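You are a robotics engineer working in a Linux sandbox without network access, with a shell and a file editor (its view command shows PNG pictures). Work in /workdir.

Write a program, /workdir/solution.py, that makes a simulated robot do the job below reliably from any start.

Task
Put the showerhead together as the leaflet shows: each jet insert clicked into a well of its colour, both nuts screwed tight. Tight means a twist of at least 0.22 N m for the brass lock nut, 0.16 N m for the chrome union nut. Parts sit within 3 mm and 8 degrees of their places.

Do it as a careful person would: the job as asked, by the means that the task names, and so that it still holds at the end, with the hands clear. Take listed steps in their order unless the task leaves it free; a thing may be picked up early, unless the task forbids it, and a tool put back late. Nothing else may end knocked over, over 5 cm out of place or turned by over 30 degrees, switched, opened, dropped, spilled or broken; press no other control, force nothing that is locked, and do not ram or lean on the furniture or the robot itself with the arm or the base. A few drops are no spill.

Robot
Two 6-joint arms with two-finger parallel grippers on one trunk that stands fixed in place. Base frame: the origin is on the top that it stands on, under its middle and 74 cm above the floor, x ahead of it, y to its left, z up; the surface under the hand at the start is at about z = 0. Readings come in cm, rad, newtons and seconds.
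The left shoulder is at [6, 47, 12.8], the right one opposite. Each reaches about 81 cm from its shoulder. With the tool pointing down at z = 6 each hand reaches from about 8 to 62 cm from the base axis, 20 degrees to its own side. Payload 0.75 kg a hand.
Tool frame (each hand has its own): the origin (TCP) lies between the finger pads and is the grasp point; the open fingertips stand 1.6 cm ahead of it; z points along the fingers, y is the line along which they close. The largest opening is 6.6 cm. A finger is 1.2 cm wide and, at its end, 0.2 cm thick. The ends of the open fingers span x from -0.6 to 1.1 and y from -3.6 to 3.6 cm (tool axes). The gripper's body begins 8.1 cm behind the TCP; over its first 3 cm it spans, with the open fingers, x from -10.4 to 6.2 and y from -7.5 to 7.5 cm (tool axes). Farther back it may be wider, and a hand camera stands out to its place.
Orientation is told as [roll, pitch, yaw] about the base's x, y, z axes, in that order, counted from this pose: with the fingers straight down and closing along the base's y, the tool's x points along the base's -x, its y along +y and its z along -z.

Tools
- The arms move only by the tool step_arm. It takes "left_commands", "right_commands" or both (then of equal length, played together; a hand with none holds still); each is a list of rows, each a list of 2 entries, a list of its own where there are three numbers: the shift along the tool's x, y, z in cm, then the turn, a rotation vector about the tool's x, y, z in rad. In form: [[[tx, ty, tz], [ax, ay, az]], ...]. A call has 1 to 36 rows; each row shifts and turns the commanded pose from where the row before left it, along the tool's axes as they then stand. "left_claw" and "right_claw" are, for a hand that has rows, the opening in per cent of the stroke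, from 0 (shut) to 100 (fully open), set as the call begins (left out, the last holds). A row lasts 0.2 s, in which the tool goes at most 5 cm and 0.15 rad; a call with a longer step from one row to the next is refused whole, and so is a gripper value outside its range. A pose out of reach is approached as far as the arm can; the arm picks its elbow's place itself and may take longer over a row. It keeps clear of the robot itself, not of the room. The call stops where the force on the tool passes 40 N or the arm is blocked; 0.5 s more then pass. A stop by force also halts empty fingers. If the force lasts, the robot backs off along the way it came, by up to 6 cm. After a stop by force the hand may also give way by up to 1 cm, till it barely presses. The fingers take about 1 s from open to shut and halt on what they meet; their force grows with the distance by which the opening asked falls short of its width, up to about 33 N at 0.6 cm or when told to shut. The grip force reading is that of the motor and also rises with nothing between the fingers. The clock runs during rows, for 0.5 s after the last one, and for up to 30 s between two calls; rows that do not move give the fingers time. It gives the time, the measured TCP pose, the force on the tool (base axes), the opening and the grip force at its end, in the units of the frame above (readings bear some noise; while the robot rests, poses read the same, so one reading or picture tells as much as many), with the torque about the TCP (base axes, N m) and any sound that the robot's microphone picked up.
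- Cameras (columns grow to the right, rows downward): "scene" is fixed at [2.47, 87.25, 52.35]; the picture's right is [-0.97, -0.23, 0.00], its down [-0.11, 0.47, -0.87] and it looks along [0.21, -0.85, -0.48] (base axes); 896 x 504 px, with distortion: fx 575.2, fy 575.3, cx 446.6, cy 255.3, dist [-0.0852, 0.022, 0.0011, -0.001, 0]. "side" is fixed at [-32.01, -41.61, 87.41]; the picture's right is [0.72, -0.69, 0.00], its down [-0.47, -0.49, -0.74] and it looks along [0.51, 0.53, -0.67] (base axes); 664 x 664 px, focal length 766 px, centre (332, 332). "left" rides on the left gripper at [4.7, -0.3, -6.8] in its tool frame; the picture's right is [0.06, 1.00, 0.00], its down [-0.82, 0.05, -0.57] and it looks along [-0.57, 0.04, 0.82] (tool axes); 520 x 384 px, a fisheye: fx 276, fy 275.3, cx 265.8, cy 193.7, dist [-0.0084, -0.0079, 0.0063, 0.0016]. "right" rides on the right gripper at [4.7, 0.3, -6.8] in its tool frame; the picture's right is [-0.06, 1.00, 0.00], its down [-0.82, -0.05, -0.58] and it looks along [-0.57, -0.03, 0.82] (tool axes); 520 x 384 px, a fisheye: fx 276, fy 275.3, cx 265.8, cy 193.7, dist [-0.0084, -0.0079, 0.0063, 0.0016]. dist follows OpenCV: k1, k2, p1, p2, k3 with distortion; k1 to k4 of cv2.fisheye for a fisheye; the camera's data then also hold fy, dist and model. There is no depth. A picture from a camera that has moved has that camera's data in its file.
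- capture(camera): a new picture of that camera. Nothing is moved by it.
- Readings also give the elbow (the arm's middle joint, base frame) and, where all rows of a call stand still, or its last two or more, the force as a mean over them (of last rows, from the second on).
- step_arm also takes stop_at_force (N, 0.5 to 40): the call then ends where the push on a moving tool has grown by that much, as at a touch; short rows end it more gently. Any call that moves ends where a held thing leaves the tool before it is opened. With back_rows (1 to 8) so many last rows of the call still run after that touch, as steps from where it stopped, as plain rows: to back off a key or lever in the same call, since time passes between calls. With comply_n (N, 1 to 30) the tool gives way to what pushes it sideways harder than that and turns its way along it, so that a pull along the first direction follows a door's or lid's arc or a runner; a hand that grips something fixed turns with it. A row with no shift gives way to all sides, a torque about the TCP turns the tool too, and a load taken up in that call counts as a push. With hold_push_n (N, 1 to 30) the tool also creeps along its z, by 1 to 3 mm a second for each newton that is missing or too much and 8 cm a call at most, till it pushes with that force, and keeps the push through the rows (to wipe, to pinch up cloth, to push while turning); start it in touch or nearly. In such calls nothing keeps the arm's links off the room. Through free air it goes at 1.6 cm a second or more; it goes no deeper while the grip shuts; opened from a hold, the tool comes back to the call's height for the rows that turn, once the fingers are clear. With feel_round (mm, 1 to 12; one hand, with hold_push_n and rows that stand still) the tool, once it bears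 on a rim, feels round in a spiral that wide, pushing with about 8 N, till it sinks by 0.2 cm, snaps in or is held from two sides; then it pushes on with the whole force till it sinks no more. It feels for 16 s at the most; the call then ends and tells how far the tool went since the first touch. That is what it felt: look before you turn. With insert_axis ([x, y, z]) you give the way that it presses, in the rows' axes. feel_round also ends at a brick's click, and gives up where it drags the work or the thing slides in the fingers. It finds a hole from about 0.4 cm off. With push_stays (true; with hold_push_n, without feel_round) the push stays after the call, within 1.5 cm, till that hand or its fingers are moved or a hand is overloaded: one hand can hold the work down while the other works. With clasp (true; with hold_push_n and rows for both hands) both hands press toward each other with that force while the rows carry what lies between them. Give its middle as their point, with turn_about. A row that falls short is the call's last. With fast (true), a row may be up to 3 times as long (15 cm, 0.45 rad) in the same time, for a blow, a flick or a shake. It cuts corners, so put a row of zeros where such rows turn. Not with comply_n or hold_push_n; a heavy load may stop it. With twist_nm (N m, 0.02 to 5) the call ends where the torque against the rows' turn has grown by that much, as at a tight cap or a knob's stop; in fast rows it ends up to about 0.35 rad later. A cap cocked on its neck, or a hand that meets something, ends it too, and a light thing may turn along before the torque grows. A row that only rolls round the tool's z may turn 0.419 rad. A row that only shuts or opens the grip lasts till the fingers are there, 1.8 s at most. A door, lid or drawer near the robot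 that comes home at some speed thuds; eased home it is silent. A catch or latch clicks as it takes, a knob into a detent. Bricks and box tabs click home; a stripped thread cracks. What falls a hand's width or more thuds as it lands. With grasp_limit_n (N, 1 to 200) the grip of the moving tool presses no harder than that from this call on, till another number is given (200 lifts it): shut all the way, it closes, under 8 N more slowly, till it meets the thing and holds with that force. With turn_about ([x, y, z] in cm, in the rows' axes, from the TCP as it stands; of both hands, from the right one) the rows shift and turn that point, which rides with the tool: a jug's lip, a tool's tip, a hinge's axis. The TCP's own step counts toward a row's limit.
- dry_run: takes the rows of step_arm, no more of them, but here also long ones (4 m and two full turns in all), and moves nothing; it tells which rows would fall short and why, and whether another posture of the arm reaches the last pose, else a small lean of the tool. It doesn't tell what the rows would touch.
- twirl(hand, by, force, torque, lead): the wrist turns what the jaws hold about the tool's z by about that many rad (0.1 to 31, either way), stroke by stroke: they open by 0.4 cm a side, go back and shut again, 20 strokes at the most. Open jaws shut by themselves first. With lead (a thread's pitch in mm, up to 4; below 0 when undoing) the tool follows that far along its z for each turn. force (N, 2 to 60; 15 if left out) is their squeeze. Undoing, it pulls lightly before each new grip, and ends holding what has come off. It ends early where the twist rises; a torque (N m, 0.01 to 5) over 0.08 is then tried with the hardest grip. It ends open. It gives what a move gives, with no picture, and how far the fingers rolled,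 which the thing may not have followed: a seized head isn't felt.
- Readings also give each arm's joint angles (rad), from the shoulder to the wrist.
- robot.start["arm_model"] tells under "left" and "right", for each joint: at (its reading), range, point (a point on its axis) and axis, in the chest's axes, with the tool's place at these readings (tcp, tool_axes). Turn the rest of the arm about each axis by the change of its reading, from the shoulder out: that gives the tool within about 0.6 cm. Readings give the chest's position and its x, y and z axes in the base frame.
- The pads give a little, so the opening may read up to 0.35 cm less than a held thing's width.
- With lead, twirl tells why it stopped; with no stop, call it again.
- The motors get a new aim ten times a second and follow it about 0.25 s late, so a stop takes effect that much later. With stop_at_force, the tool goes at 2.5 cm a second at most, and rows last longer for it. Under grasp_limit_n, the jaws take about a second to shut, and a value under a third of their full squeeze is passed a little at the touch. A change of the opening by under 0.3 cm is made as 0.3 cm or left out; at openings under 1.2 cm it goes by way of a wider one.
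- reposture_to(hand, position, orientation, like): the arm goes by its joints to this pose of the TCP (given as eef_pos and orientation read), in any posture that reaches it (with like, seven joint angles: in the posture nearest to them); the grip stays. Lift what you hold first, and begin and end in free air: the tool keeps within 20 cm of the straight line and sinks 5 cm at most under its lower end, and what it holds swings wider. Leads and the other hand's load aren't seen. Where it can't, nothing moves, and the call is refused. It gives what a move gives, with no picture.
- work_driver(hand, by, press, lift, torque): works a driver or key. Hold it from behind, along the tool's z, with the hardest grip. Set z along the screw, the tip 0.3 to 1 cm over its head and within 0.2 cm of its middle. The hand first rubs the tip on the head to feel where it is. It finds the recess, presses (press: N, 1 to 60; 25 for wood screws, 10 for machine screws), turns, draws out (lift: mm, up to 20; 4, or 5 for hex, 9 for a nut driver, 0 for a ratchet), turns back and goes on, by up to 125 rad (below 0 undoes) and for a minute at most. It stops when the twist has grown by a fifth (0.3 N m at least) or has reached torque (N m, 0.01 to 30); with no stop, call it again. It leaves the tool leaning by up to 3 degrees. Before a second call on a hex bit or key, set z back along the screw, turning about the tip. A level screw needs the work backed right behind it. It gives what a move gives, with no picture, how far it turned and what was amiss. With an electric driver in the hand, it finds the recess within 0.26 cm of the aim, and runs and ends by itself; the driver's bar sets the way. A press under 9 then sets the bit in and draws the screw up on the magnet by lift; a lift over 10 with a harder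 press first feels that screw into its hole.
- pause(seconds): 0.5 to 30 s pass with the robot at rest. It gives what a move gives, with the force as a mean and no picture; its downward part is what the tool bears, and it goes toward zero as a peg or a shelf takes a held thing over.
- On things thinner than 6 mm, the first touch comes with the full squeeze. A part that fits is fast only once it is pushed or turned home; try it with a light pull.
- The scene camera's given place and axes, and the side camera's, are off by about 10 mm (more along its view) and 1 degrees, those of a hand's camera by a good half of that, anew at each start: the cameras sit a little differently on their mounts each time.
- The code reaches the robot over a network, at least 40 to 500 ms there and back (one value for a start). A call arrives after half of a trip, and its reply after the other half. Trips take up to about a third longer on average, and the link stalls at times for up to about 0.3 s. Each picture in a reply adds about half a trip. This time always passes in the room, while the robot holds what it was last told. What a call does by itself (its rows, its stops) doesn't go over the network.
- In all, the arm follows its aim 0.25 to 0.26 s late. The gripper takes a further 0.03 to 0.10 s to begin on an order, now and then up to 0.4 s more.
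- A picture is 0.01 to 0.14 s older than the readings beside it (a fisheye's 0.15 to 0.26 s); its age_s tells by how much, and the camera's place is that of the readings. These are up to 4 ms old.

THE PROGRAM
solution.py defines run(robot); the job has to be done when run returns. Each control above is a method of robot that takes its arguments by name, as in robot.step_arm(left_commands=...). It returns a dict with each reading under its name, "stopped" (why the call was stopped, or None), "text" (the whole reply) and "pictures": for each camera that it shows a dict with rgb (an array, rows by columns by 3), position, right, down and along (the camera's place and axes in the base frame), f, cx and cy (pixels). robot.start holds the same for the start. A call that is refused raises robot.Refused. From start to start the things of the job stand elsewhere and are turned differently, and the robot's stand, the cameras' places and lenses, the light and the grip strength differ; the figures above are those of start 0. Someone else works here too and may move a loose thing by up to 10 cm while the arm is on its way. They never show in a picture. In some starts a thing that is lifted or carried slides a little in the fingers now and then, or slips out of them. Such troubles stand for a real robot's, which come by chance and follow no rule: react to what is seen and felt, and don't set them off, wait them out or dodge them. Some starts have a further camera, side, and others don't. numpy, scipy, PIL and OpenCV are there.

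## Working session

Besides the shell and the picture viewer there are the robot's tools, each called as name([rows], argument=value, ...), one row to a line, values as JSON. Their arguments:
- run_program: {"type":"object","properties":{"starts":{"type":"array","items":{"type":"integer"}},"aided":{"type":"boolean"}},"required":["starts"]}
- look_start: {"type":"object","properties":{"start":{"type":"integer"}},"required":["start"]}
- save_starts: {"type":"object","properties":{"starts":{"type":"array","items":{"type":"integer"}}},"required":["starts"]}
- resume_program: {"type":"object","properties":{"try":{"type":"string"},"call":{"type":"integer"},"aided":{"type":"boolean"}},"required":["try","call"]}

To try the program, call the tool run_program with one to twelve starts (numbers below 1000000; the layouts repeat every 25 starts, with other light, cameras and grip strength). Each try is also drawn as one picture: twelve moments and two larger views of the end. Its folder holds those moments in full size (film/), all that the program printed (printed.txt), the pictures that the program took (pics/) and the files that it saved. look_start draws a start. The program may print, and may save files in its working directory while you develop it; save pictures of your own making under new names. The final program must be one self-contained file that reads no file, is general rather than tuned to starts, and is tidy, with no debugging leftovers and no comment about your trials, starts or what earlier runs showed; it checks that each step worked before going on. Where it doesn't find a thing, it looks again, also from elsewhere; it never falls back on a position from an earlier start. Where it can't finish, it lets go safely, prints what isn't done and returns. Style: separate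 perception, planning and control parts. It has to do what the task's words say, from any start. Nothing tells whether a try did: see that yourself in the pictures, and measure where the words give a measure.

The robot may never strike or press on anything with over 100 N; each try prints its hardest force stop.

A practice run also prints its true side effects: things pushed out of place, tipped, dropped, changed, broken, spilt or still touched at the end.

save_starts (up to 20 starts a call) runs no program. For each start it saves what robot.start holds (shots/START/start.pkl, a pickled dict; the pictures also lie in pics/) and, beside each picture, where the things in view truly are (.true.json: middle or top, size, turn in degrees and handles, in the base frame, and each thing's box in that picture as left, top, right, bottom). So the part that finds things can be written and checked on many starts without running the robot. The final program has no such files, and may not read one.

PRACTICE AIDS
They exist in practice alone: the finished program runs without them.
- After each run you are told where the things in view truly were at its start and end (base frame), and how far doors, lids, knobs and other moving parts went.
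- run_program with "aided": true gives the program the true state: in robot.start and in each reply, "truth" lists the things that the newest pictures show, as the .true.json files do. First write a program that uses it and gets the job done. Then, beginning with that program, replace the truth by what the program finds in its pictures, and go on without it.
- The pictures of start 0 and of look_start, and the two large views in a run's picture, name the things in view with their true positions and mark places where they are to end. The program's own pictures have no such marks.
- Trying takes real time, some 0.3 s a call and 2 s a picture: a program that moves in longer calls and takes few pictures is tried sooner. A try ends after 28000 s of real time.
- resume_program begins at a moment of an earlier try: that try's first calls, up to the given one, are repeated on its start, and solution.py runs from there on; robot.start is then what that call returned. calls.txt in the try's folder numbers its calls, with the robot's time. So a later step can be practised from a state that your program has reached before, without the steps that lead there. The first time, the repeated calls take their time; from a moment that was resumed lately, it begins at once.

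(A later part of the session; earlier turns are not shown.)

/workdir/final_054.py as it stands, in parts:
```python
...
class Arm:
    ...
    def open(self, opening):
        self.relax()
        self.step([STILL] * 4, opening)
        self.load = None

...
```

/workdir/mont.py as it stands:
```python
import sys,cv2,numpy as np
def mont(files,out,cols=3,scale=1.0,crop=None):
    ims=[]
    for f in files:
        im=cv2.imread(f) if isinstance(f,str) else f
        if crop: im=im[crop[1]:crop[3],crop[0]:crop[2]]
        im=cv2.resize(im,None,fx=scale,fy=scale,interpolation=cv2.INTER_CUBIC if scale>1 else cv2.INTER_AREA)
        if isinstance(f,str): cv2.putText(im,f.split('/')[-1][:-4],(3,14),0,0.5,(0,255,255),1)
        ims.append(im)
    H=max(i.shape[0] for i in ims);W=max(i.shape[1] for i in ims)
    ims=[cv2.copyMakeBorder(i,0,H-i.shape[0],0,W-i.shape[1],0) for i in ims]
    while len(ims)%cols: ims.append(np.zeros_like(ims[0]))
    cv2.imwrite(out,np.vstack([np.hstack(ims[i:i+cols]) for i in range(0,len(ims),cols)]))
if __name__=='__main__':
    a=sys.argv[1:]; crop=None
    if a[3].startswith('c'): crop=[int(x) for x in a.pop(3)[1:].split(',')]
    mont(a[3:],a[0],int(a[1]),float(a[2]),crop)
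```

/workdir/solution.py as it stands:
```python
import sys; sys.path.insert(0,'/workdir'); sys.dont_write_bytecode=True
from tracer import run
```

```bash
cd /workdir && cp final_054.py solution.py && md5sum solution.py && python3 - <<'E'
import numpy as np,difflib
def load(d):
    L=[l.split() for l in open(f'/workdir/runs/{d}/calls.txt')]
    t=np.array([float(l[1]) for l in L]); return [l[3][0] for l in L],np.diff(np.r_[0,t]),t
for d in ('055_start352','056_start352'):
    k,dt,t=load(d)
    print(d)
    seg=[];n=0
    for i,(a,b) in enumerate(zip(k,dt)):
        if a=='c':
            if len(seg)>=5 and i<420: print(' ',i+1,'t%.0f'%t[i],' '.join('%.1f'%x for x in seg))
            seg=[]
        else: seg.append(b)
E
grep -n "push\|put_on\|snap" runs/056_start352/out.txt | head -50
```

```text
e912532059c10431ff4603a24d4dfcf0  solution.py
055_start352
  72 t158 2.4 1.7 1.6 2.5 1.4 2.1
  82 t176 2.1 1.4 1.6 1.5 2.0 1.9
  92 t193 2.3 2.1 2.0 1.1 2.0 1.5 2.0 1.7 1.8
  104 t215 2.8 1.7 1.4 2.5 1.4 2.1
  123 t246 2.0 1.7 1.7 1.4 1.4 1.5 1.4 1.5 1.4 1.4 2.1 1.8 1.9 1.8 2.1
  131 t260 2.4 1.0 2.5 1.5 2.0 1.7 2.8
  143 t283 2.1 1.8 1.6 2.5 1.4 2.0
  163 t321 2.1 1.7 1.6 1.5 1.4 1.5 1.4 1.5 1.4 1.5 2.0 2.1 1.8 1.8 2.1
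  171 t334 2.3 1.1 2.4 1.6 2.1 1.6 2.2
  185 t364 2.3 1.6 1.7 2.5 1.4 1.8
  202 t399 1.9 1.8 1.9 1.8 2.1 1.0 1.6 1.5 2.1 2.5 4.5 4.5 2.3
  212 t414 1.6 1.5 1.6 1.5 1.4 1.5 2.4 1.5 2.0
  225 t436 2.3 1.6 1.5 1.4 1.9 2.0 1.9 1.8 2.1
  234 t451 2.3 2.0 1.1 1.6 1.5 2.0 1.7 2.3
  249 t483 2.1 1.6 1.5 1.4 2.5 1.4 2.1
  263 t507 2.0 2.0 1.9 2.0 1.0 1.7 1.4 2.1 1.8 1.7
  275 t533 1.9 1.7 1.4 2.5 1.4 2.1
  287 t555 2.1 1.6 1.7 2.0 2.1 1.8 1.9 2.0
  296 t569 2.2 2.1 1.0 1.7 1.4 2.1 1.6 1.9
  308 t594 2.0 1.7 1.6 2.5 1.4 2.1
  322 t621 1.9 2.1 1.8 1.9 1.0 2.1 1.4 2.0 1.9 2.3
  332 t636 1.8 1.7 1.7 2.2 1.5 2.0
  344 t657 2.1 1.6 1.5 1.8 1.9 1.8 1.9 2.0
  352 t672 2.3 1.3 2.0 1.5 2.0 3.7 1.7
  364 t694 2.2 1.7 1.6 2.5 1.4 2.1
  380 t726 2.1 1.5 1.4 2.1 1.8 2.3 2.2 2.3 2.2 2.3 2.6 1.9
  386 t737 2.8 1.4 2.1 1.7 3.0
  400 t765 2.0 1.7 1.6 2.3 1.4 2.1
  415 t797 2.1 2.0 2.1 2.0 1.7 1.4 2.1 2.3 4.1 5.7 1.9
056_start352
  74 t166 2.3 1.7 1.6 1.5 1.4 2.5 1.4 2.0
  89 t194 2.1 1.6 1.7 1.4 1.5 1.4 1.9 2.0 1.9 1.9 2.0
  100 t213 2.3 2.1 2.0 2.0 1.1 2.5 1.4 2.1 1.6 1.9
  112 t235 2.7 1.7 1.6 2.5 1.4 2.1
  125 t258 2.4 1.6 1.5 1.4 1.9 1.8 1.9 1.8 2.1
  133 t272 2.3 1.0 2.5 1.5 2.0 1.7 2.9
  145 t295 2.5 1.7 1.6 2.3 1.4 2.1
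  160 t324 2.1 1.5 1.7 1.6 1.4 1.5 1.4 2.1 2.0 1.9 1.9
  168 t337 2.3 1.0 2.5 1.5 2.0 1.7 2.2
  182 t368 2.4 1.6 1.7 2.5 1.4 2.1
  197 t399 1.7 2.0 2.1 1.0 1.6 1.5 2.1 2.5 4.5 4.5 2.5
  208 t416 1.7 1.7 1.6 1.4 1.5 1.4 1.5 2.4 1.5 2.0
  221 t439 2.1 1.6 1.7 1.4 1.9 2.0 1.8 1.9 2.1
  231 t456 2.4 2.0 2.0 1.1 2.0 1.5 2.1 1.6 2.3
  248 t491 2.0 1.7 1.6 1.5 1.4 1.5 2.4 1.5 1.8
  263 t517 2.0 2.0 1.9 1.8 2.1 1.0 1.7 1.4 2.0 1.9 1.7
  275 t542 1.7 1.7 1.6 2.5 1.4 2.1
  286 t562 2.1 1.6 1.5 1.8 2.1 1.8 2.1
  295 t577 2.3 2.0 1.1 2.0 1.5 2.0 1.7 1.9
  307 t602 2.0 1.6 1.7 2.4 1.5 2.1
  322 t631 1.9 2.0 1.9 1.8 2.1 1.0 2.1 1.4 2.1 1.9 2.2
  332 t646 1.8 1.7 1.6 2.5 1.4 2.1
  345 t669 2.1 1.5 1.7 1.4 1.9 2.0 1.9 1.8 1.8
  353 t683 2.3 1.1 1.6 1.5 2.0 3.7 1.7
  365 t705 2.2 1.7 1.6 2.4 1.5 2.0
  382 t739 2.0 1.7 1.6 2.1 2.0 2.2 2.3 2.3 2.2 2.2 2.7 1.9 1.8
  389 t750 1.4 2.0 1.5 2.0 1.7 3.0
  404 t780 2.0 2.0 1.4 1.5 2.2 1.5 2.0
24:[74 t162]  put_on green jet insert P[38.74  9.65  1.59]
29:[90 t196]   push -> 17.0 foot[38.77  9.61  1.58] F[ 1.18 -2.25  8.47] o2.24
30:[91 t198]   push -> 17.47 foot[38.76  9.63  1.56] F[ 1.63 -2.54 13.21] o2.24
31:[92 t200]   push -> 22.21 foot[38.76  9.63  1.55] F[ 0.82 -0.89 17.5 ] o2.24
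32:[93 t202]   step -> heard: snap foot[38.74  9.61  1.47] F[ 3.08 -3.97 22.54] o2.24 snapped
33:[93 t202]   push -> 26.5 foot[38.74  9.61  1.47] F[ 3.08 -3.97 22.54] o2.24 snapped
38:[109 t231]   shut ->  tip[28.83 -2.96  1.5 ] F[ 2.2  -4.28  0.47] o2.24 snapped
40:[112 t231]  put_on green jet insert P[32.32 13.44  1.61]
45:[126 t260]   step -> heard: snap foot[32.37 13.43  1.43] F[ 4.04 -4.8  14.82] o2.24 snapped
46:[126 t260]   push -> 21.54 foot[32.37 13.43  1.43] F[ 4.04 -4.8  14.82] o2.24 snapped
51:[142 t292]   shut ->  tip[18.66  1.19  1.15] F[-1.1  -0.2   3.28] o2.26 snapped
53:[145 t292]  put_on orange jet insert P[36.64 13.34  1.62]
57:[161 t326]   step -> heard: snap foot[36.58 13.4   1.46] F[ 3.25 -4.1  12.77] o2.24 snapped
58:[161 t326]   push -> 17.0 foot[36.58 13.4   1.46] F[ 3.25 -4.1  12.77] o2.24 snapped
70:[205 t412]   shut ->  tip[23.24  1.02  1.87] F[-0.51  1.86  1.39] o2.26 snapped
72:[208 t412]  put_on green jet insert P[32.16  6.04  1.57]
77:[222 t441]   push -> 17.0 foot[32.17  6.07  1.54] F[ 2.8  -3.94 16.37] o2.26
78:[223 t443]   push -> 25.37 foot[32.16  6.07  1.53] F[ 1.16 -1.37 19.08] o2.26
79:[224 t445]   step -> heard: snap foot[32.17  6.05  1.44] F[ 2.69 -3.92 26.34] o2.26 snapped
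80:[224 t445]   push -> 28.08 foot[32.17  6.05  1.44] F[ 2.69 -3.92 26.34] o2.26 snapped
93:[272 t539]   shut ->  tip[23.5   1.26  1.82] F[0.07 0.01 5.39] o2.24 snapped
95:[275 t539]  put_on orange jet insert P[30.04  9.78  1.58]
99:[287 t564]   push -> 17.0 foot[30.    9.76  1.53] F[ 2.26 -2.68 14.97] o2.24
100:[288 t566]   step -> heard: snap foot[30.03  9.72  1.43] F[ 2.31 -3.03 18.81] o2.24 snapped
101:[288 t566]   push -> 23.97 foot[30.03  9.72  1.43] F[ 2.31 -3.03 18.81] o2.24 snapped
106:[304 t598]   shut ->  tip[18.16  6.31  0.73] F[-0.67 -0.25  3.34] o2.24 snapped
108:[307 t598]  put_down  foot[19.04  6.2   4.72] F[ 0.   0.1 -0.9] o2.24 snapped
110:[315 t620]   lower -> None foot[16.59  9.45  0.5 ] F[ 1.15 -2.09 10.83] o2.24 snapped
114:[329 t642]   shut ->  tip[16.76  8.97  0.8 ] F[ 0.16 -0.56  5.2 ] o2.24 snapped
116:[332 t642]  put_on orange jet insert P[36.45  5.97  1.6 ]
121:[346 t671]   step -> heard: snap foot[36.44  5.96  1.46] F[ 3.24 -4.15 13.82] o2.24 snapped
122:[346 t671]   push -> 18.1 foot[36.44  5.96  1.46] F[ 3.24 -4.15 13.82] o2.24 snapped
127:[362 t701]   shut ->  tip[39.46 32.22  1.77] F[ 0.93 -0.57  4.  ] o3.26 snapped
129:[365 t701]  put_on spreader disc P[34.26  9.76  3.41]
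147:[431 t828]  put_on back shell P[34.25  9.74  2.05]
159:[466 t893]  put_on rubber washer P[34.27  9.7   6.72]
168:[496 t959]  put_on brass lock nut P[34.25  9.73  7.54]
196:[605 t1174]  put_on red strainer P[34.21  9.72  9.3 ]
206:[637 t1230]  put_on brass swivel P[34.22  9.71  9.62]
216:[668 t1286]  put_on chrome union nut P[34.22  9.71  9.42]
```

```bash
cd /workdir; python3 - <<'E'
import numpy as np
def load(d):
    L=[l.split() for l in open(f'/workdir/runs/{d}/calls.txt')]
    t=np.array([float(l[1]) for l in L]); return [l[3][0] for l in L],np.diff(np.r_[0,t]),t
for d in ('055_start352','056_start352'):
    k,dt,t=load(d)
    print(d)
    seg=[];n=0
    for i,(a,b) in enumerate(zip(k,dt)):
        if a=='c':
            if len(seg)>=5 and i>=400: print(' ',i+1,'t%.0f'%t[i],' '.join('%.1f'%x for x in seg))
            seg=[]
        else: seg.append(b)
E
cat > solution.py <<'E'
def run(robot):
    print(robot.start["text"])
E
```

```text
055_start352
  415 t797 2.1 2.0 2.1 2.0 1.7 1.4 2.1 2.3 4.1 5.7 1.9
  429 t821 2.4 2.4 2.2 1.5 1.4 1.5 1.4 1.4 1.5 1.4 2.5 1.4 2.1
  442 t845 2.4 1.6 1.5 2.0 1.9 2.2 2.3 2.4 1.5
  449 t857 1.4 1.6 1.5 2.0 1.7 3.0
  465 t884 2.0 1.7 1.6 1.5 2.4 1.4 2.1
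  484 t933 1.9 1.7 1.4 4.5 4.4 4.5 4.4 4.5 4.4 1.1 2.0 1.5 2.0 1.7 3.1
  496 t955 2.0 1.9 1.6 2.5 1.4 2.1
  508 t975 2.0 1.4 1.5 1.5 2.0 2.1 2.0 1.9
  523 t1016 2.4 1.5 1.4 2.5 3.6 3.7 3.2 3.3 2.6 4.6 4.4
  536 t1050 1.8 1.4 1.5 1.4 2.5 3.2 3.2 3.3 4.1 2.0 4.7 4.4
  549 t1083 2.0 1.5 1.4 1.5 2.4 3.3 3.2 3.3 3.2 2.1 4.5 4.5
  560 t1113 2.0 1.4 2.4 4.1 3.2 3.3 3.1 1.0 1.7 7.7
  589 t1147 1.9 1.4 1.4 2.3 0.8 0.8 0.9 0.8 0.9 0.8 1.0 0.9 0.8 0.9 0.8 0.8 0.9 0.8 0.9 0.8 0.9 0.8 1.0 1.7 1.5 2.0 1.9 3.3
  601 t1169 1.7 1.8 1.7 3.0 1.5 1.8
  614 t1191 2.0 1.5 1.4 1.5 1.4 2.1 2.0 1.9 2.0
  621 t1203 1.3 1.9 1.4 2.1 1.7 3.0
  633 t1225 2.1 1.6 1.7 2.4 1.5 1.8
  644 t1244 1.7 1.7 1.4 2.1 1.8 2.3 2.0
  651 t1256 1.4 2.4 1.5 2.0 1.7 3.1
  663 t1279 1.9 1.6 1.7 2.4 1.5 1.8
  684 t1324 1.9 1.6 1.5 2.0 2.1 2.2 2.5 2.4 2.3 2.4 2.5 1.8
  702 t1367 1.8 1.4 1.5 1.4 1.6 2.4 3.3 3.2 3.3 3.2 2.1 4.5 4.4
  716 t1401 2.2 1.4 1.4 1.5 2.2 3.3 3.2 3.2 3.7 1.1 2.0 4.5 4.5
  728 t1432 1.6 1.4 1.4 2.3 3.2 3.3 3.3 3.2 2.1 4.5 4.4
  739 t1461 1.9 1.5 2.3 3.6 3.2 3.3 2.5 1.0 1.7 7.5
  764 t1489 1.9 1.5 1.4 1.5 1.4 2.3 0.8 0.9 0.8 0.9 0.8 1.0 0.9 0.8 0.8 0.9 0.8 1.0 0.8 0.9 0.8 1.1 1.6 2.2
  786 t1522 3.6 1.4 1.5 1.4 1.4 1.5 2.2 0.9 0.8 0.8 0.9 0.8 0.9 1.0 2.1 1.4 1.9 1.4 2.1 1.7 4.0
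056_start352
  404 t780 2.0 2.0 1.4 1.5 2.2 1.5 2.0
  421 t816 2.0 2.0 2.1 2.0 2.0 1.1 1.6 1.5 2.0 2.3 4.4 5.5 1.8
  431 t832 1.8 2.0 1.9 1.4 1.5 1.4 2.5 1.4 2.1
  445 t860 2.8 1.7 1.6 2.1 1.8 2.3 2.2 2.5 1.8 2.1
  452 t872 1.4 2.5 1.4 2.1 1.6 3.1
  466 t896 2.1 1.6 1.7 1.4 1.4 2.5 1.4 2.1
  484 t941 2.0 1.5 1.5 4.4 4.5 4.4 4.5 4.5 1.0 2.0 1.5 2.0 1.7 3.1
  496 t962 2.1 1.6 1.7 2.2 1.4 2.1
  507 t981 1.9 1.7 1.4 1.8 2.1 2.0 1.9
  521 t1021 2.5 1.4 2.4 3.7 3.2 4.1 3.3 2.3 4.5 4.4
  535 t1055 1.8 1.5 1.4 1.4 1.5 2.4 3.3 3.3 3.2 3.3 1.6 4.5 4.5
  545 t1083 1.8 2.5 3.6 3.3 3.2 3.2 1.7 4.5 4.4
  558 t1115 1.8 1.4 1.5 1.4 2.4 3.3 3.2 3.3 3.0 1.0 1.7 7.7
  591 t1153 2.0 1.5 1.4 2.4 0.9 0.8 0.9 0.8 0.8 0.9 0.8 0.9 0.8 0.8 0.9 0.8 0.9 0.9 0.9 0.8 0.9 0.8 0.8 0.9 0.8 0.9 1.1 2.8 1.5 2.0 1.7 3.0
  605 t1178 1.7 1.6 1.7 1.4 1.4 2.9 1.4 1.9
  618 t1201 2.1 1.5 1.4 1.5 2.0 1.9 1.8 1.9 2.0
  625 t1212 1.3 2.0 1.5 2.0 1.7 3.0
  637 t1234 2.1 1.7 1.6 2.5 1.4 1.9
  649 t1256 1.9 1.7 1.6 2.1 1.8 2.4 1.9 2.1
  656 t1268 1.3 2.5 1.4 2.1 1.6 3.1
  668 t1290 1.9 1.6 1.7 2.4 1.5 1.8
  691 t1338 1.9 1.6 1.5 1.8 1.9 2.4 2.5 2.4 2.3 2.2 2.5 1.8 1.9
  709 t1380 1.8 1.4 1.4 1.5 1.4 2.3 3.2 3.3 3.2 3.3 1.0 2.5 4.5 4.4
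  724 t1416 1.6 1.5 1.4 1.5 1.4 2.4 3.4 3.3 3.2 3.3 1.0 2.3 4.5 4.4
  735 t1445 1.8 2.2 3.7 3.2 3.3 3.2 1.0 1.7 4.5 4.4
  749 t1478 1.6 1.5 1.4 1.4 1.5 2.4 3.3 3.3 3.3 2.4 1.0 1.7 7.5
  765 t1496 1.8 1.4 2.3 0.8 0.9 0.8 0.8 0.9 0.8 0.9 0.8 0.9 1.0 2.1 1.8
  788 t1531 3.5 1.5 1.5 1.4 1.4 1.5 1.5 2.2 0.8 0.9 0.8 1.0 0.8 0.8 1.1 1.6 1.5 1.8 1.5 2.0 1.7 4.0
```

resume_program(try="055_start352", call=395)

```text
start 352: the program ran to its end; ended at 757 s after 0 calls; force stops 0; side effects: none; picture: runs/057_start352/film.png
truly, at the start (base frame, cm): spreader disc middle [39.0, 32.5, 1.8], turned -90.0 degrees; back shell middle [39.2, -11.5, 3.3], turned -90.0 degrees; rubber washer middle [41.5, 22.5, 2.1], turned -90.0 degrees; red strainer middle [15.4, 22.7, 0.7], turned -1.0 degrees; brass swivel middle [27.5, 30.8, 3.1], turned -2.0 degrees; orange jet insert middle [18.5, 1.1, 1.4], turned 86.0 degrees; green jet insert middle [23.0, -19.3, 1.9], turned 143.0 degrees; orange jet insert middle [17.8, 6.3, 1.2], turned -90.0 degrees; green jet insert middle [20.3, 16.3, 1.9], turned -31.0 degrees; orange jet insert middle [31.0, -22.1, 1.4], turned -151.0 degrees; green jet insert middle [28.8, -2.9, 1.9], turned 134.0 degrees; brass lock nut middle [29.2, 22.8, 2.2], turned 117.0 degrees; chrome union nut middle [22.1, 39.5, 2.5], turned -134.0 degrees; face plate middle [33.1, 10.0, 4.6], turned -90.0 degrees; blue work board middle [33.0, 10.0, 1.1], turned -90.0 degrees; orange t-shirt middle [35.6, 61.8, 3.2], its own corners (two of the hem, then the upper outer ends) [[36.0, 53.9, 0.1], [35.2, 61.1, 0.1], [45.4, 66.7, 0.1], [27.9, 56.3, 0.1]], the middle of its top edge [37.9, 70.2, 0.5], 20% lying open
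truly, at the end (base frame, cm): spreader disc middle [34.1, 10.0, 4.2], turned -119.0 degrees; back shell middle [39.2, -11.5, 3.3], turned -90.0 degrees; rubber washer middle [41.5, 22.5, 2.1], turned -90.0 degrees; red strainer middle [15.4, 22.7, 0.7], turned -1.0 degrees; brass swivel middle [27.5, 30.8, 3.1], turned -2.0 degrees; orange jet insert middle [36.3, 13.7, 2.4], turned -42.0 degrees; green jet insert middle [32.0, 6.2, 2.4], turned 103.0 degrees; orange jet insert middle [36.3, 6.3, 2.4], turned 176.0 degrees; green jet insert middle [38.4, 10.0, 2.4], turned 34.0 degrees; orange jet insert middle [29.8, 10.0, 2.4], turned -103.0 degrees; green jet insert middle [32.0, 13.7, 2.4], turned 139.0 degrees; brass lock nut middle [29.2, 22.8, 2.2], turned 117.0 degrees; chrome union nut middle [22.1, 39.5, 2.5], turned -134.0 degrees; face plate middle [33.0, 10.0, 4.6], turned -90.0 degrees; blue work board middle [33.0, 10.0, 1.1], turned -90.0 degrees; orange t-shirt middle [35.6, 61.8, 3.2], its own corners (two of the hem, then the upper outer ends) [[36.0, 53.9, 0.1], [35.2, 61.1, 0.1], [45.4, 66.7, 0.1], [27.9, 56.3, 0.1]], the middle of its top edge [37.9, 70.2, 0.5], 20% lying open
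time_s: 757.4
left_eef_pos: [29.04, 47.19, 21.08]
left_orientation: [-0.026, 0.023, 0.023]
left_contact_force: [1.1, 0.1, 1.0]
left_torque: [-0.04, -0.1, -0.04]
left_gripper_width: 6.58
left_finger_force: 0.0
left_joint angles: [-0.03, -0.408, 0.0, 2.035, 0.026, 1.539, -0.009]
left_elbow: [-0.5, 46.82, 42.7]
right_eef_pos: [39.16, -10.95, 6.86]
right_orientation: [-0.018, -0.007, 0.873]
right_contact_force: [-0.3, -0.3, 1.0]
right_torque: [-0.01, 0.09, -0.01]
right_gripper_width: 5.6
right_finger_force: 0.0
right_joint angles: [0.834, 0.525, 0.0, 1.347, -0.017, 1.262, -0.035]
right_elbow: [19.6, -31.99, 35.81]
right joints allow a turn about the tool's z of: [2.967, -2.967]
chest position: [-0.01, -0.01, 12.79]
chest axes: [[1.0, 0.0, 0.0], [0.0, 1.0, 0.0], [0.0, 0.0, 1.0]]
```

resume_program(try="055_start352", call=441)

```text
start 352: the program ran to its end; ended at 845 s after 0 calls; force stops 1, the hardest at 52 N; side effects: sh shell is still touched; picture: runs/058_start352/film.png
truly, at the start (base frame, cm): spreader disc middle [39.0, 32.5, 1.8], turned -90.0 degrees; back shell middle [39.2, -11.5, 3.3], turned -90.0 degrees; rubber washer middle [41.5, 22.5, 2.1], turned -90.0 degrees; red strainer middle [15.4, 22.7, 0.7], turned -1.0 degrees; brass swivel middle [27.5, 30.8, 3.1], turned -2.0 degrees; orange jet insert middle [18.5, 1.1, 1.4], turned 86.0 degrees; green jet insert middle [23.0, -19.3, 1.9], turned 143.0 degrees; orange jet insert middle [17.8, 6.3, 1.2], turned -90.0 degrees; green jet insert middle [20.3, 16.3, 1.9], turned -31.0 degrees; orange jet insert middle [31.0, -22.1, 1.4], turned -151.0 degrees; green jet insert middle [28.8, -2.9, 1.9], turned 134.0 degrees; brass lock nut middle [29.2, 22.8, 2.2],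 turned 117.0 degrees; chrome union nut middle [22.1, 39.5, 2.5], turned -134.0 degrees; face plate middle [33.1, 10.0, 4.6], turned -90.0 degrees; blue work board middle [33.0, 10.0, 1.1], turned -90.0 degrees; orange t-shirt middle [35.6, 61.8, 3.2], its own corners (two of the hem, then the upper outer ends) [[36.0, 53.9, 0.1], [35.2, 61.1, 0.1], [45.4, 66.7, 0.1], [27.9, 56.3, 0.1]], the middle of its top edge [37.9, 70.2, 0.5], 20% lying open
truly, at the end (base frame, cm): spreader disc middle [34.3, 10.0, 4.2], turned -118.0 degrees; back shell middle [34.3, 10.1, 4.5], turned -36.0 degrees; rubber washer middle [41.5, 22.5, 2.1], turned -90.0 degrees; red strainer middle [15.4, 22.7, 0.7], turned -1.0 degrees; brass swivel middle [27.5, 30.8, 3.1], turned -2.0 degrees; orange jet insert middle [36.5, 13.8, 2.4], turned -42.0 degrees; green jet insert middle [32.2, 13.8, 2.4], turned 139.0 degrees; brass lock nut middle [29.2, 22.8, 2.2], turned 117.0 degrees; chrome union nut middle [22.1, 39.5, 2.5], turned -134.0 degrees; face plate middle [33.2, 10.1, 4.6], turned -90.0 degrees; blue work board middle [33.0, 10.0, 1.1], turned -90.0 degrees; showerhead leaflet middle [60.8, 16.5, 13.3], turned -89.0 degrees
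time_s: 845.2
left_eef_pos: [34.81, 10.39, 7.34]
left_orientation: [0.023, 0.039, -0.895]
left_contact_force: [1.4, -0.6, 1.1]
left_torque: [-0.08, -0.07, -0.03]
left_gripper_width: 4.02
left_finger_force: 29.4
left_joint angles: [0.913, 0.471, 0.0, 1.422, -0.023, 1.286, 0.024]
left_elbow: [17.6, 32.02, 36.8]
right_eef_pos: [30.09, -46.77, 20.86]
right_orientation: [0.017, -0.028, 0.052]
right_contact_force: [0.4, 0.3, 0.3]
right_torque: [0.03, 0.02, 0.0]
right_gripper_width: 5.58
right_finger_force: 0.0
right_joint angles: [-0.007, -0.407, 0.0, 2.04, 0.019, 1.482, -0.061]
right_elbow: [-0.4, -46.99, 42.71]
left joints allow a turn about the tool's z of: [2.967, -2.967]
chest position: [-0.01, -0.01, 12.79]
chest axes: [[1.0, 0.0, 0.0], [0.0, 1.0, 0.0], [0.0, 0.0, 1.0]]
stops so far: 1, the hardest at 52 N
stopped in row 5 (left hand): the force on the tool passed its limit at 52 N (the readings are from after the stop); the commanded pose is now the measured one
```

```bash
cd /workdir && cp final_054.py solution.py; grep -n "def descent" -A12 src/*.py; grep -n "^SEATS" -B4 -A12 src/*.py; grep -n "^GRIPS" -B6 -A12 src/*.py; sed -n 140,158p runs/056_start352/out.txt; for d in runs/053_* runs/050_*; do grep -A8 "put_on back shell" $d/out.txt | grep "lower" | head -2; done
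```

```text
src/55_grasps.py:72:def descent(seat):
src/55_grasps.py-73-    """The heights by which a part is lowered onto its place: close together where it may meet something."""
src/55_grasps.py-74-    between = np.arange(seat.entry - 1.0, seat.rest + 0.5, -0.7)
src/55_grasps.py-75-    last = seat.rest + np.array([0.1, -0.1, -0.3])
src/55_grasps.py-76-    return sorted({seat.entry - 0.05, seat.entry - 0.3, *between, *last}, reverse=True)
src/55_grasps.py-77-
src/55_grasps.py-78-
src/55_grasps.py-79-def lowered(tool, load, level):
src/55_grasps.py-80-    """The tool pose at the height where its load meets a level, or else its fingertips nearly do."""
src/55_grasps.py-81-    tips = apply(tool, hand_points(round(2 * load.shape.radius, 1)))[:, 2].min()
src/55_grasps.py-82-    return shifted(tool, (level - min(load.shape.lowest(tool @ load.hold), tips - 0.25)) * UP)
src/55_grasps.py-83-
src/55_grasps.py-84-
src/47_stack.py-3-# =============================================================================
src/47_stack.py-4-
src/47_stack.py-5-# Heights of a part's foot: where it first meets what guides it, where it comes to rest, and where it ends up.
src/47_stack.py-6-Seat = namedtuple("Seat", "entry rest home")
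src/47_stack.py:7:SEATS = {**{shape: Seat(WELL_TOP, 1.55, 1.45) for shape in INSERTS.values()},
src/47_stack.py-8-         DISC: Seat(STEM_TOP, 3.37, 3.37), SHELL: Seat(4.75, 2.0, 2.0), WASHER: Seat(STEM_TOP, 6.7, 6.7),
src/47_stack.py-9-         LOCK_NUT: Seat(STEM_TOP, 7.5, 7.2), STRAINER: Seat(9.8, 9.3, 9.3), SWIVEL: Seat(10.7, 9.55, 9.55),
src/47_stack.py-10-         UNION_NUT: Seat(13.95, 9.35, 8.9)}
src/47_stack.py-11-
src/47_stack.py-12-
src/47_stack.py-13-class Stack:
src/47_stack.py-14-    """The face plate, which has some play in its holder, and the parts on it by their places in its frame."""
src/47_stack.py-15-
src/47_stack.py-16-    def __init__(self, kit):
src/47_stack.py-17-        self.kit, self.pose, self.parts, self.empty_wells = kit, kit.pose, [], list(range(6))
src/47_stack.py-18-
src/47_stack.py-19-    def free_well(self, shape):
src/55_grasps.py-2-# Planning: how to take a part, and where to put it down for a better hold
src/55_grasps.py-3-# =============================================================================
src/55_grasps.py-4-
src/55_grasps.py-5-# Width between the fingers; height of the fingertips over the foot in a hold from above, and of the pads in a
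src/55_grasps.py-6-# slanted one (None where there is none); the most that the fingers may squeeze, in N.
src/55_grasps.py-7-Grip = namedtuple("Grip", "width tips side force")
src/55_grasps.py:8:GRIPS = {**{shape: Grip(2.4, 0.95, 1.05, 200) for shape in INSERTS.values()},
src/55_grasps.py-9-         DISC: Grip(3.4, 0.85, None, 200), SHELL: Grip(4.05, 3.85, None, 200), WASHER: Grip(3.3, -0.05, 0.27, 200),
src/55_grasps.py-10-         LOCK_NUT: Grip(3.75, 0.55, 0.7, 200), STRAINER: Grip(1.3, 0.62, 0.1, 15), SWIVEL: Grip(1.6, 2.6, 1.3, 200),
src/55_grasps.py-11-         UNION_NUT: Grip(3.75, 1.2, 1.7, 200)}
src/55_grasps.py-12-MOST_TILT = np.radians(46)
src/55_grasps.py-13-# The least cost of a grasp that serves only to move a part elsewhere.
src/55_grasps.py-14-ROUGH = 11.0
src/55_grasps.py-15-SLANTS = np.radians([0, 20, 35, 46, 54, 62, 70, 80, 90, 105, 120, 135, 150])
src/55_grasps.py-16-
src/55_grasps.py-17-# A hold is the part's pose in the tool's frame.
src/55_grasps.py-18-Load = namedtuple("Load", "shape hold")
src/55_grasps.py-19-Grasp = namedtuple("Grasp", "cost model tool hold opening hover")
src/55_grasps.py-20-Placing = namedtuple("Placing", "cost tool rest")
[404 t777]  put_down  foot[ 39.16 -11.96   4.29] F[ 0.2  0.6 -1.7] o4.0
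[407 t777]   fit_held -> [ 0.21 -0.01  5.25] sl0.1 => [0.17 0.01 5.29] sl-0.2 share0.65 err[ 0.01 -0.17  0.03] T1
[412 t796]   lower -> None foot[23.31 -5.02  0.96] F[ 0.74 -0.72  7.7 ] o4.0
[416 t802]  take <back shell [23.25 -5.17  3.27] t0 h0 s0.56 d38 err[-0.05 -0.37 -0.03] T0><grasp c0.0 L slant-0 tilt0 yaw-72>
[421 t802]   inspect -> <back shell [23.28 -4.9   3.31] t1 h-47 s0.72 d11 err[-0.02 -0.1   0.01] T0>
[428 t828]   shut ->  tip[23.16 -4.89  4.81] F[ 1.06 -2.48 -0.25] o4.11
[431 t828]   fit_held -> [ 0.22 -0.01  5.35] sl-0.3 => [0.15 0.02 5.48] sl-0.5 share0.69 err[ 0.06 -0.17 -0.05] T0
[431 t828]  put_on back shell P[34.25  9.74  2.05]
[434 t828]   fit_held -> [0.15 0.02 5.48] sl-0.5 => [0.16 0.01 5.45] sl-0.4 share0.68 err[ 0.2  -0.34  0.11] T1
[437 t845]   settle -> [-0.    0.06 -0.16]
[444 t860]   lower -> None foot[34.29  9.67  2.04] F[-0.28  0.55 10.78] o4.11
[445 t860]   fit_held -> [0.16 0.01 5.45] sl-0.4 => [ 0.18 -0.01  5.48] sl-0.1 share0.47 err[ 0.2  -0.34  0.08] T0
[454 t860]  sight -> <fit [34.3   9.67  1.96] t0.6 share0.53> err[ 0.18 -0.22 -0.09] T0
[454 t860]  measure -> True [34.27  9.7   0.02] yaw-0.7
[454 t860]  take <rubber washer [41.97 21.97  2.03] t0 h-26 s0.80 d32 err[ 0.47 -0.53 -0.07] T0><grasp c0.0 L slant-0 tilt0 yaw-35>
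[457 t860]   inspect -> <rubber washer [41.9  22.09  2.07] t0 h-41 s0.65 d11 err[ 0.4  -0.41 -0.03] T0>
[462 t890]   settle -> [0.03 0.01 0.13]
[463 t893]   shut ->  tip[41.79 22.09  1.68] F[ 1.49 -1.05 -0.15] o3.17
[466 t893]   fit_held -> [ 0.23 -0.    1.42] sl0.0 => [0.2  0.02 1.45] sl-0.4 share0.59 err[ 0.4  -0.4  -0.06] T0
[444 t886]   lower -> None foot[34.45 10.74  2.03] F[-1.25  0.94 11.91] o4.12
[397 t728]   lower -> None foot[34.09  9.97  1.93] F[-1.58  1.63 11.25] o4.11
[408 t885]   lower -> None foot[34.22  9.85  2.13] F[-0.79  0.83 10.78] o4.11
[529 t1032]   lower -> None foot[34.8   9.92  2.07] F[-0.83  1.77 13.16] o4.12
[438 t851]   lower -> None foot[33.81 10.18  2.02] F[0.14 0.59 4.87] o4.1
[399 t713]   lower -> None foot[33.67 10.09  2.14] F[0.05 0.38 7.27] o4.11
[426 t900]   lower -> None foot[34.06  9.74  2.06] F[-0.16 -0.31  7.83] o4.1
[504 t1011]   lower -> None foot[34.53 10.18  1.99] F[ 0.07 -0.55  6.89] o4.1
[462 t920]   lower -> None foot[34.5  10.65  2.04] F[-0.89  1.08 10.81] o4.03
[438 t840]   lower -> None foot[29.56 10.73  2.09] F[-0.33  2.33  5.05] o4.0
[383 t803]   lower -> None foot[34.07 10.02  2.14] F[-0.52  0.37  7.51] o4.13
[463 t1022]   lower -> None foot[34.5   9.58  2.06] F[-4.21  4.09  3.76] o4.1
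[491 t999]   lower -> None foot[34.41  9.93  2.22] F[-0.45  1.78  5.88] o4.12
[465 t832]   lower -> None foot[33.63  9.66  2.07] F[0.09 1.33 8.17] o4.12
[472 t870]   lower -> None foot[34.28 10.11  1.97] F[ 0.51  0.46 11.98] o4.11
[429 t780]   lower -> None foot[34.13 10.04  1.94] F[-0.95  2.02  7.95] o4.11
```

```bash
cd /workdir && python3 mont.py v/chk352.png 3 0.8 runs/055_start352/pics/{454,467,481,484,495,502}_left.png 2>/dev/null || python3 mont.py v/chk352.png 3 0.8 runs/055_start352/pics/{467,481,484,495,502,504}_left.png
```

```text
(no output)
```

View /workdir/v/chk352.png

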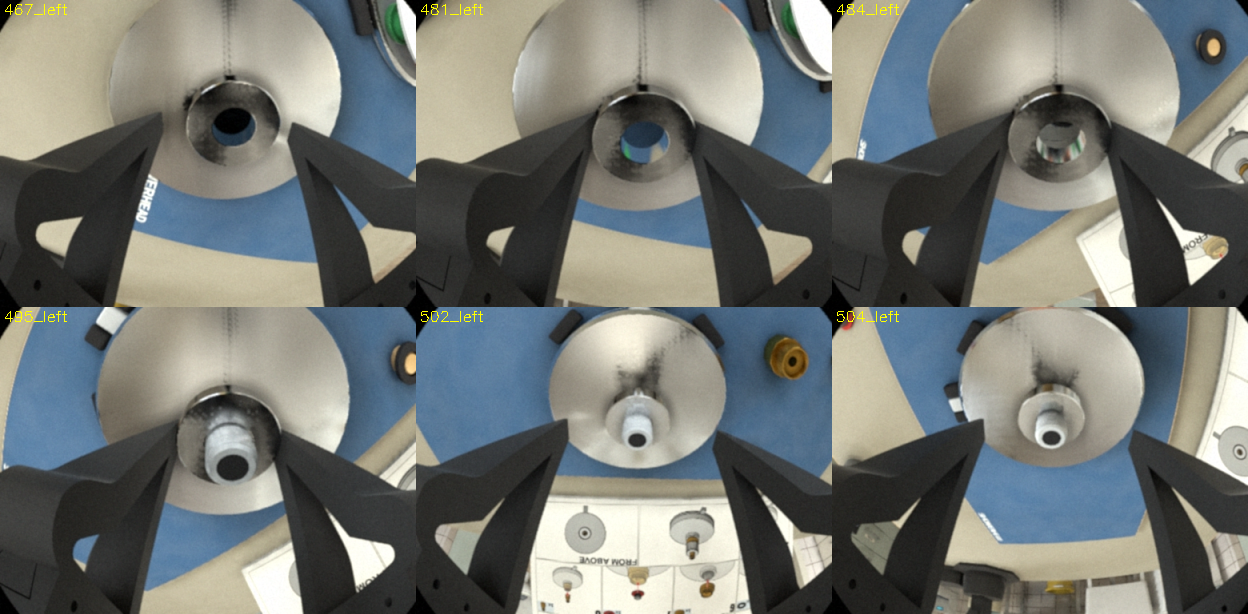

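```bash
cd /workdir && cp final_054.py solution.py && md5sum solution.py && grep -n -i "trial\|start [0-9]\|run [0-9]\|debug\|truth\|TODO\|/workdir" solution.py; awk 'length>120' solution.py | wc -l; grep -n "print(" solution.py
```

```text
e912532059c10431ff4603a24d4dfcf0  solution.py
0
2011:                print(f"{part.shape.name}: {trouble}")
2375:            print(f"{' or '.join(shape.name for shape in shapes)}: {trouble}")
2390:        print(f"The work had to stop: {error}")
2393:    print("Not mounted: " + ", ".join(left) if left else "The showerhead is put together.")
```

run_program(starts=[362])

```text
start 362: the program ran to its end; ended at 1692 s after 843 calls; force stops 0; side effects: none; picture: runs/059_start362/film.png
truly, at the start (base frame, cm): spreader disc middle [40.4, 41.3, 1.8], turned 80.0 degrees; back shell middle [39.2, -11.5, 3.3], turned -90.0 degrees; rubber washer middle [41.5, 22.5, 2.1], turned -90.0 degrees; red strainer middle [18.5, 27.3, 1.1], turned -161.0 degrees; brass swivel middle [15.0, 37.5, 1.1], turned 62.0 degrees; orange jet insert middle [11.5, -3.7, 1.0], turned 0.0 degrees; green jet insert middle [29.5, -0.8, 1.9], turned 135.0 degrees; orange jet insert middle [10.6, 5.4, 1.0], turned 154.0 degrees; green jet insert middle [28.0, -17.0, 1.9], turned 6.0 degrees; orange jet insert middle [27.6, -8.1, 1.9], turned -91.0 degrees; green jet insert middle [20.3, -19.0, 1.9], turned -148.0 degrees; brass lock nut middle [26.9, 42.3, 1.8], turned 104.0 degrees; chrome union nut middle [23.0, 21.3, 2.5], turned -69.0 degrees; orange t-shirt middle [35.6, 61.8, 3.2], its own corners (two of the hem, then the upper outer ends) [[36.0, 53.9, 0.1], [35.2, 61.1, 0.1], [45.4, 66.7, 0.1], [27.9, 56.3,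 0.1]], the middle of its top edge [37.9, 70.2, 0.5], 20% lying open; face plate middle [33.1, 10.0, 4.6], turned -90.0 degrees; blue work board middle [33.0, 10.0, 1.1], turned -90.0 degrees
truly, at the end (base frame, cm): spreader disc middle [34.3, 9.7, 4.2], turned 41.0 degrees; back shell middle [34.3, 9.8, 4.3], turned -51.0 degrees; rubber washer middle [34.2, 9.8, 6.9], turned -109.0 degrees; red strainer middle [34.3, 9.7, 10.0], turned 150.0 degrees; brass swivel middle [34.3, 9.7, 11.8], turned 110.0 degrees; orange jet insert middle [30.0, 9.9, 2.4], turned 68.0 degrees; green jet insert middle [38.6, 9.6, 2.4], turned -148.0 degrees; orange jet insert middle [36.5, 13.4, 2.4], turned 145.0 degrees; green jet insert middle [32.2, 13.6, 2.4], turned 32.0 degrees; orange jet insert middle [36.3, 6.0, 2.4], turned -73.0 degrees; green jet insert middle [32.0, 6.1, 2.4], turned 168.0 degrees; brass lock nut middle [34.3, 9.8, 8.5], turned 80.0 degrees; chrome union nut middle [34.3, 9.8, 10.5], turned -89.0 degrees; orange t-shirt middle [35.6, 61.8, 3.2], its own corners (two of the hem, then the upper outer ends) [[36.0, 53.9, 0.1], [35.2, 61.1, 0.1], [45.4, 66.7, 0.1], [27.9, 56.3, 0.1]], the middle of its top edge [37.9, 70.2, 0.5], 20% lying open; face plate middle [33.2, 9.8, 4.6], turned -92.0 degrees; blue work board middle [33.0, 10.0, 1.1], turned -90.0 degrees
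chrome union nut: it is not where it was
The showerhead is put together.
```

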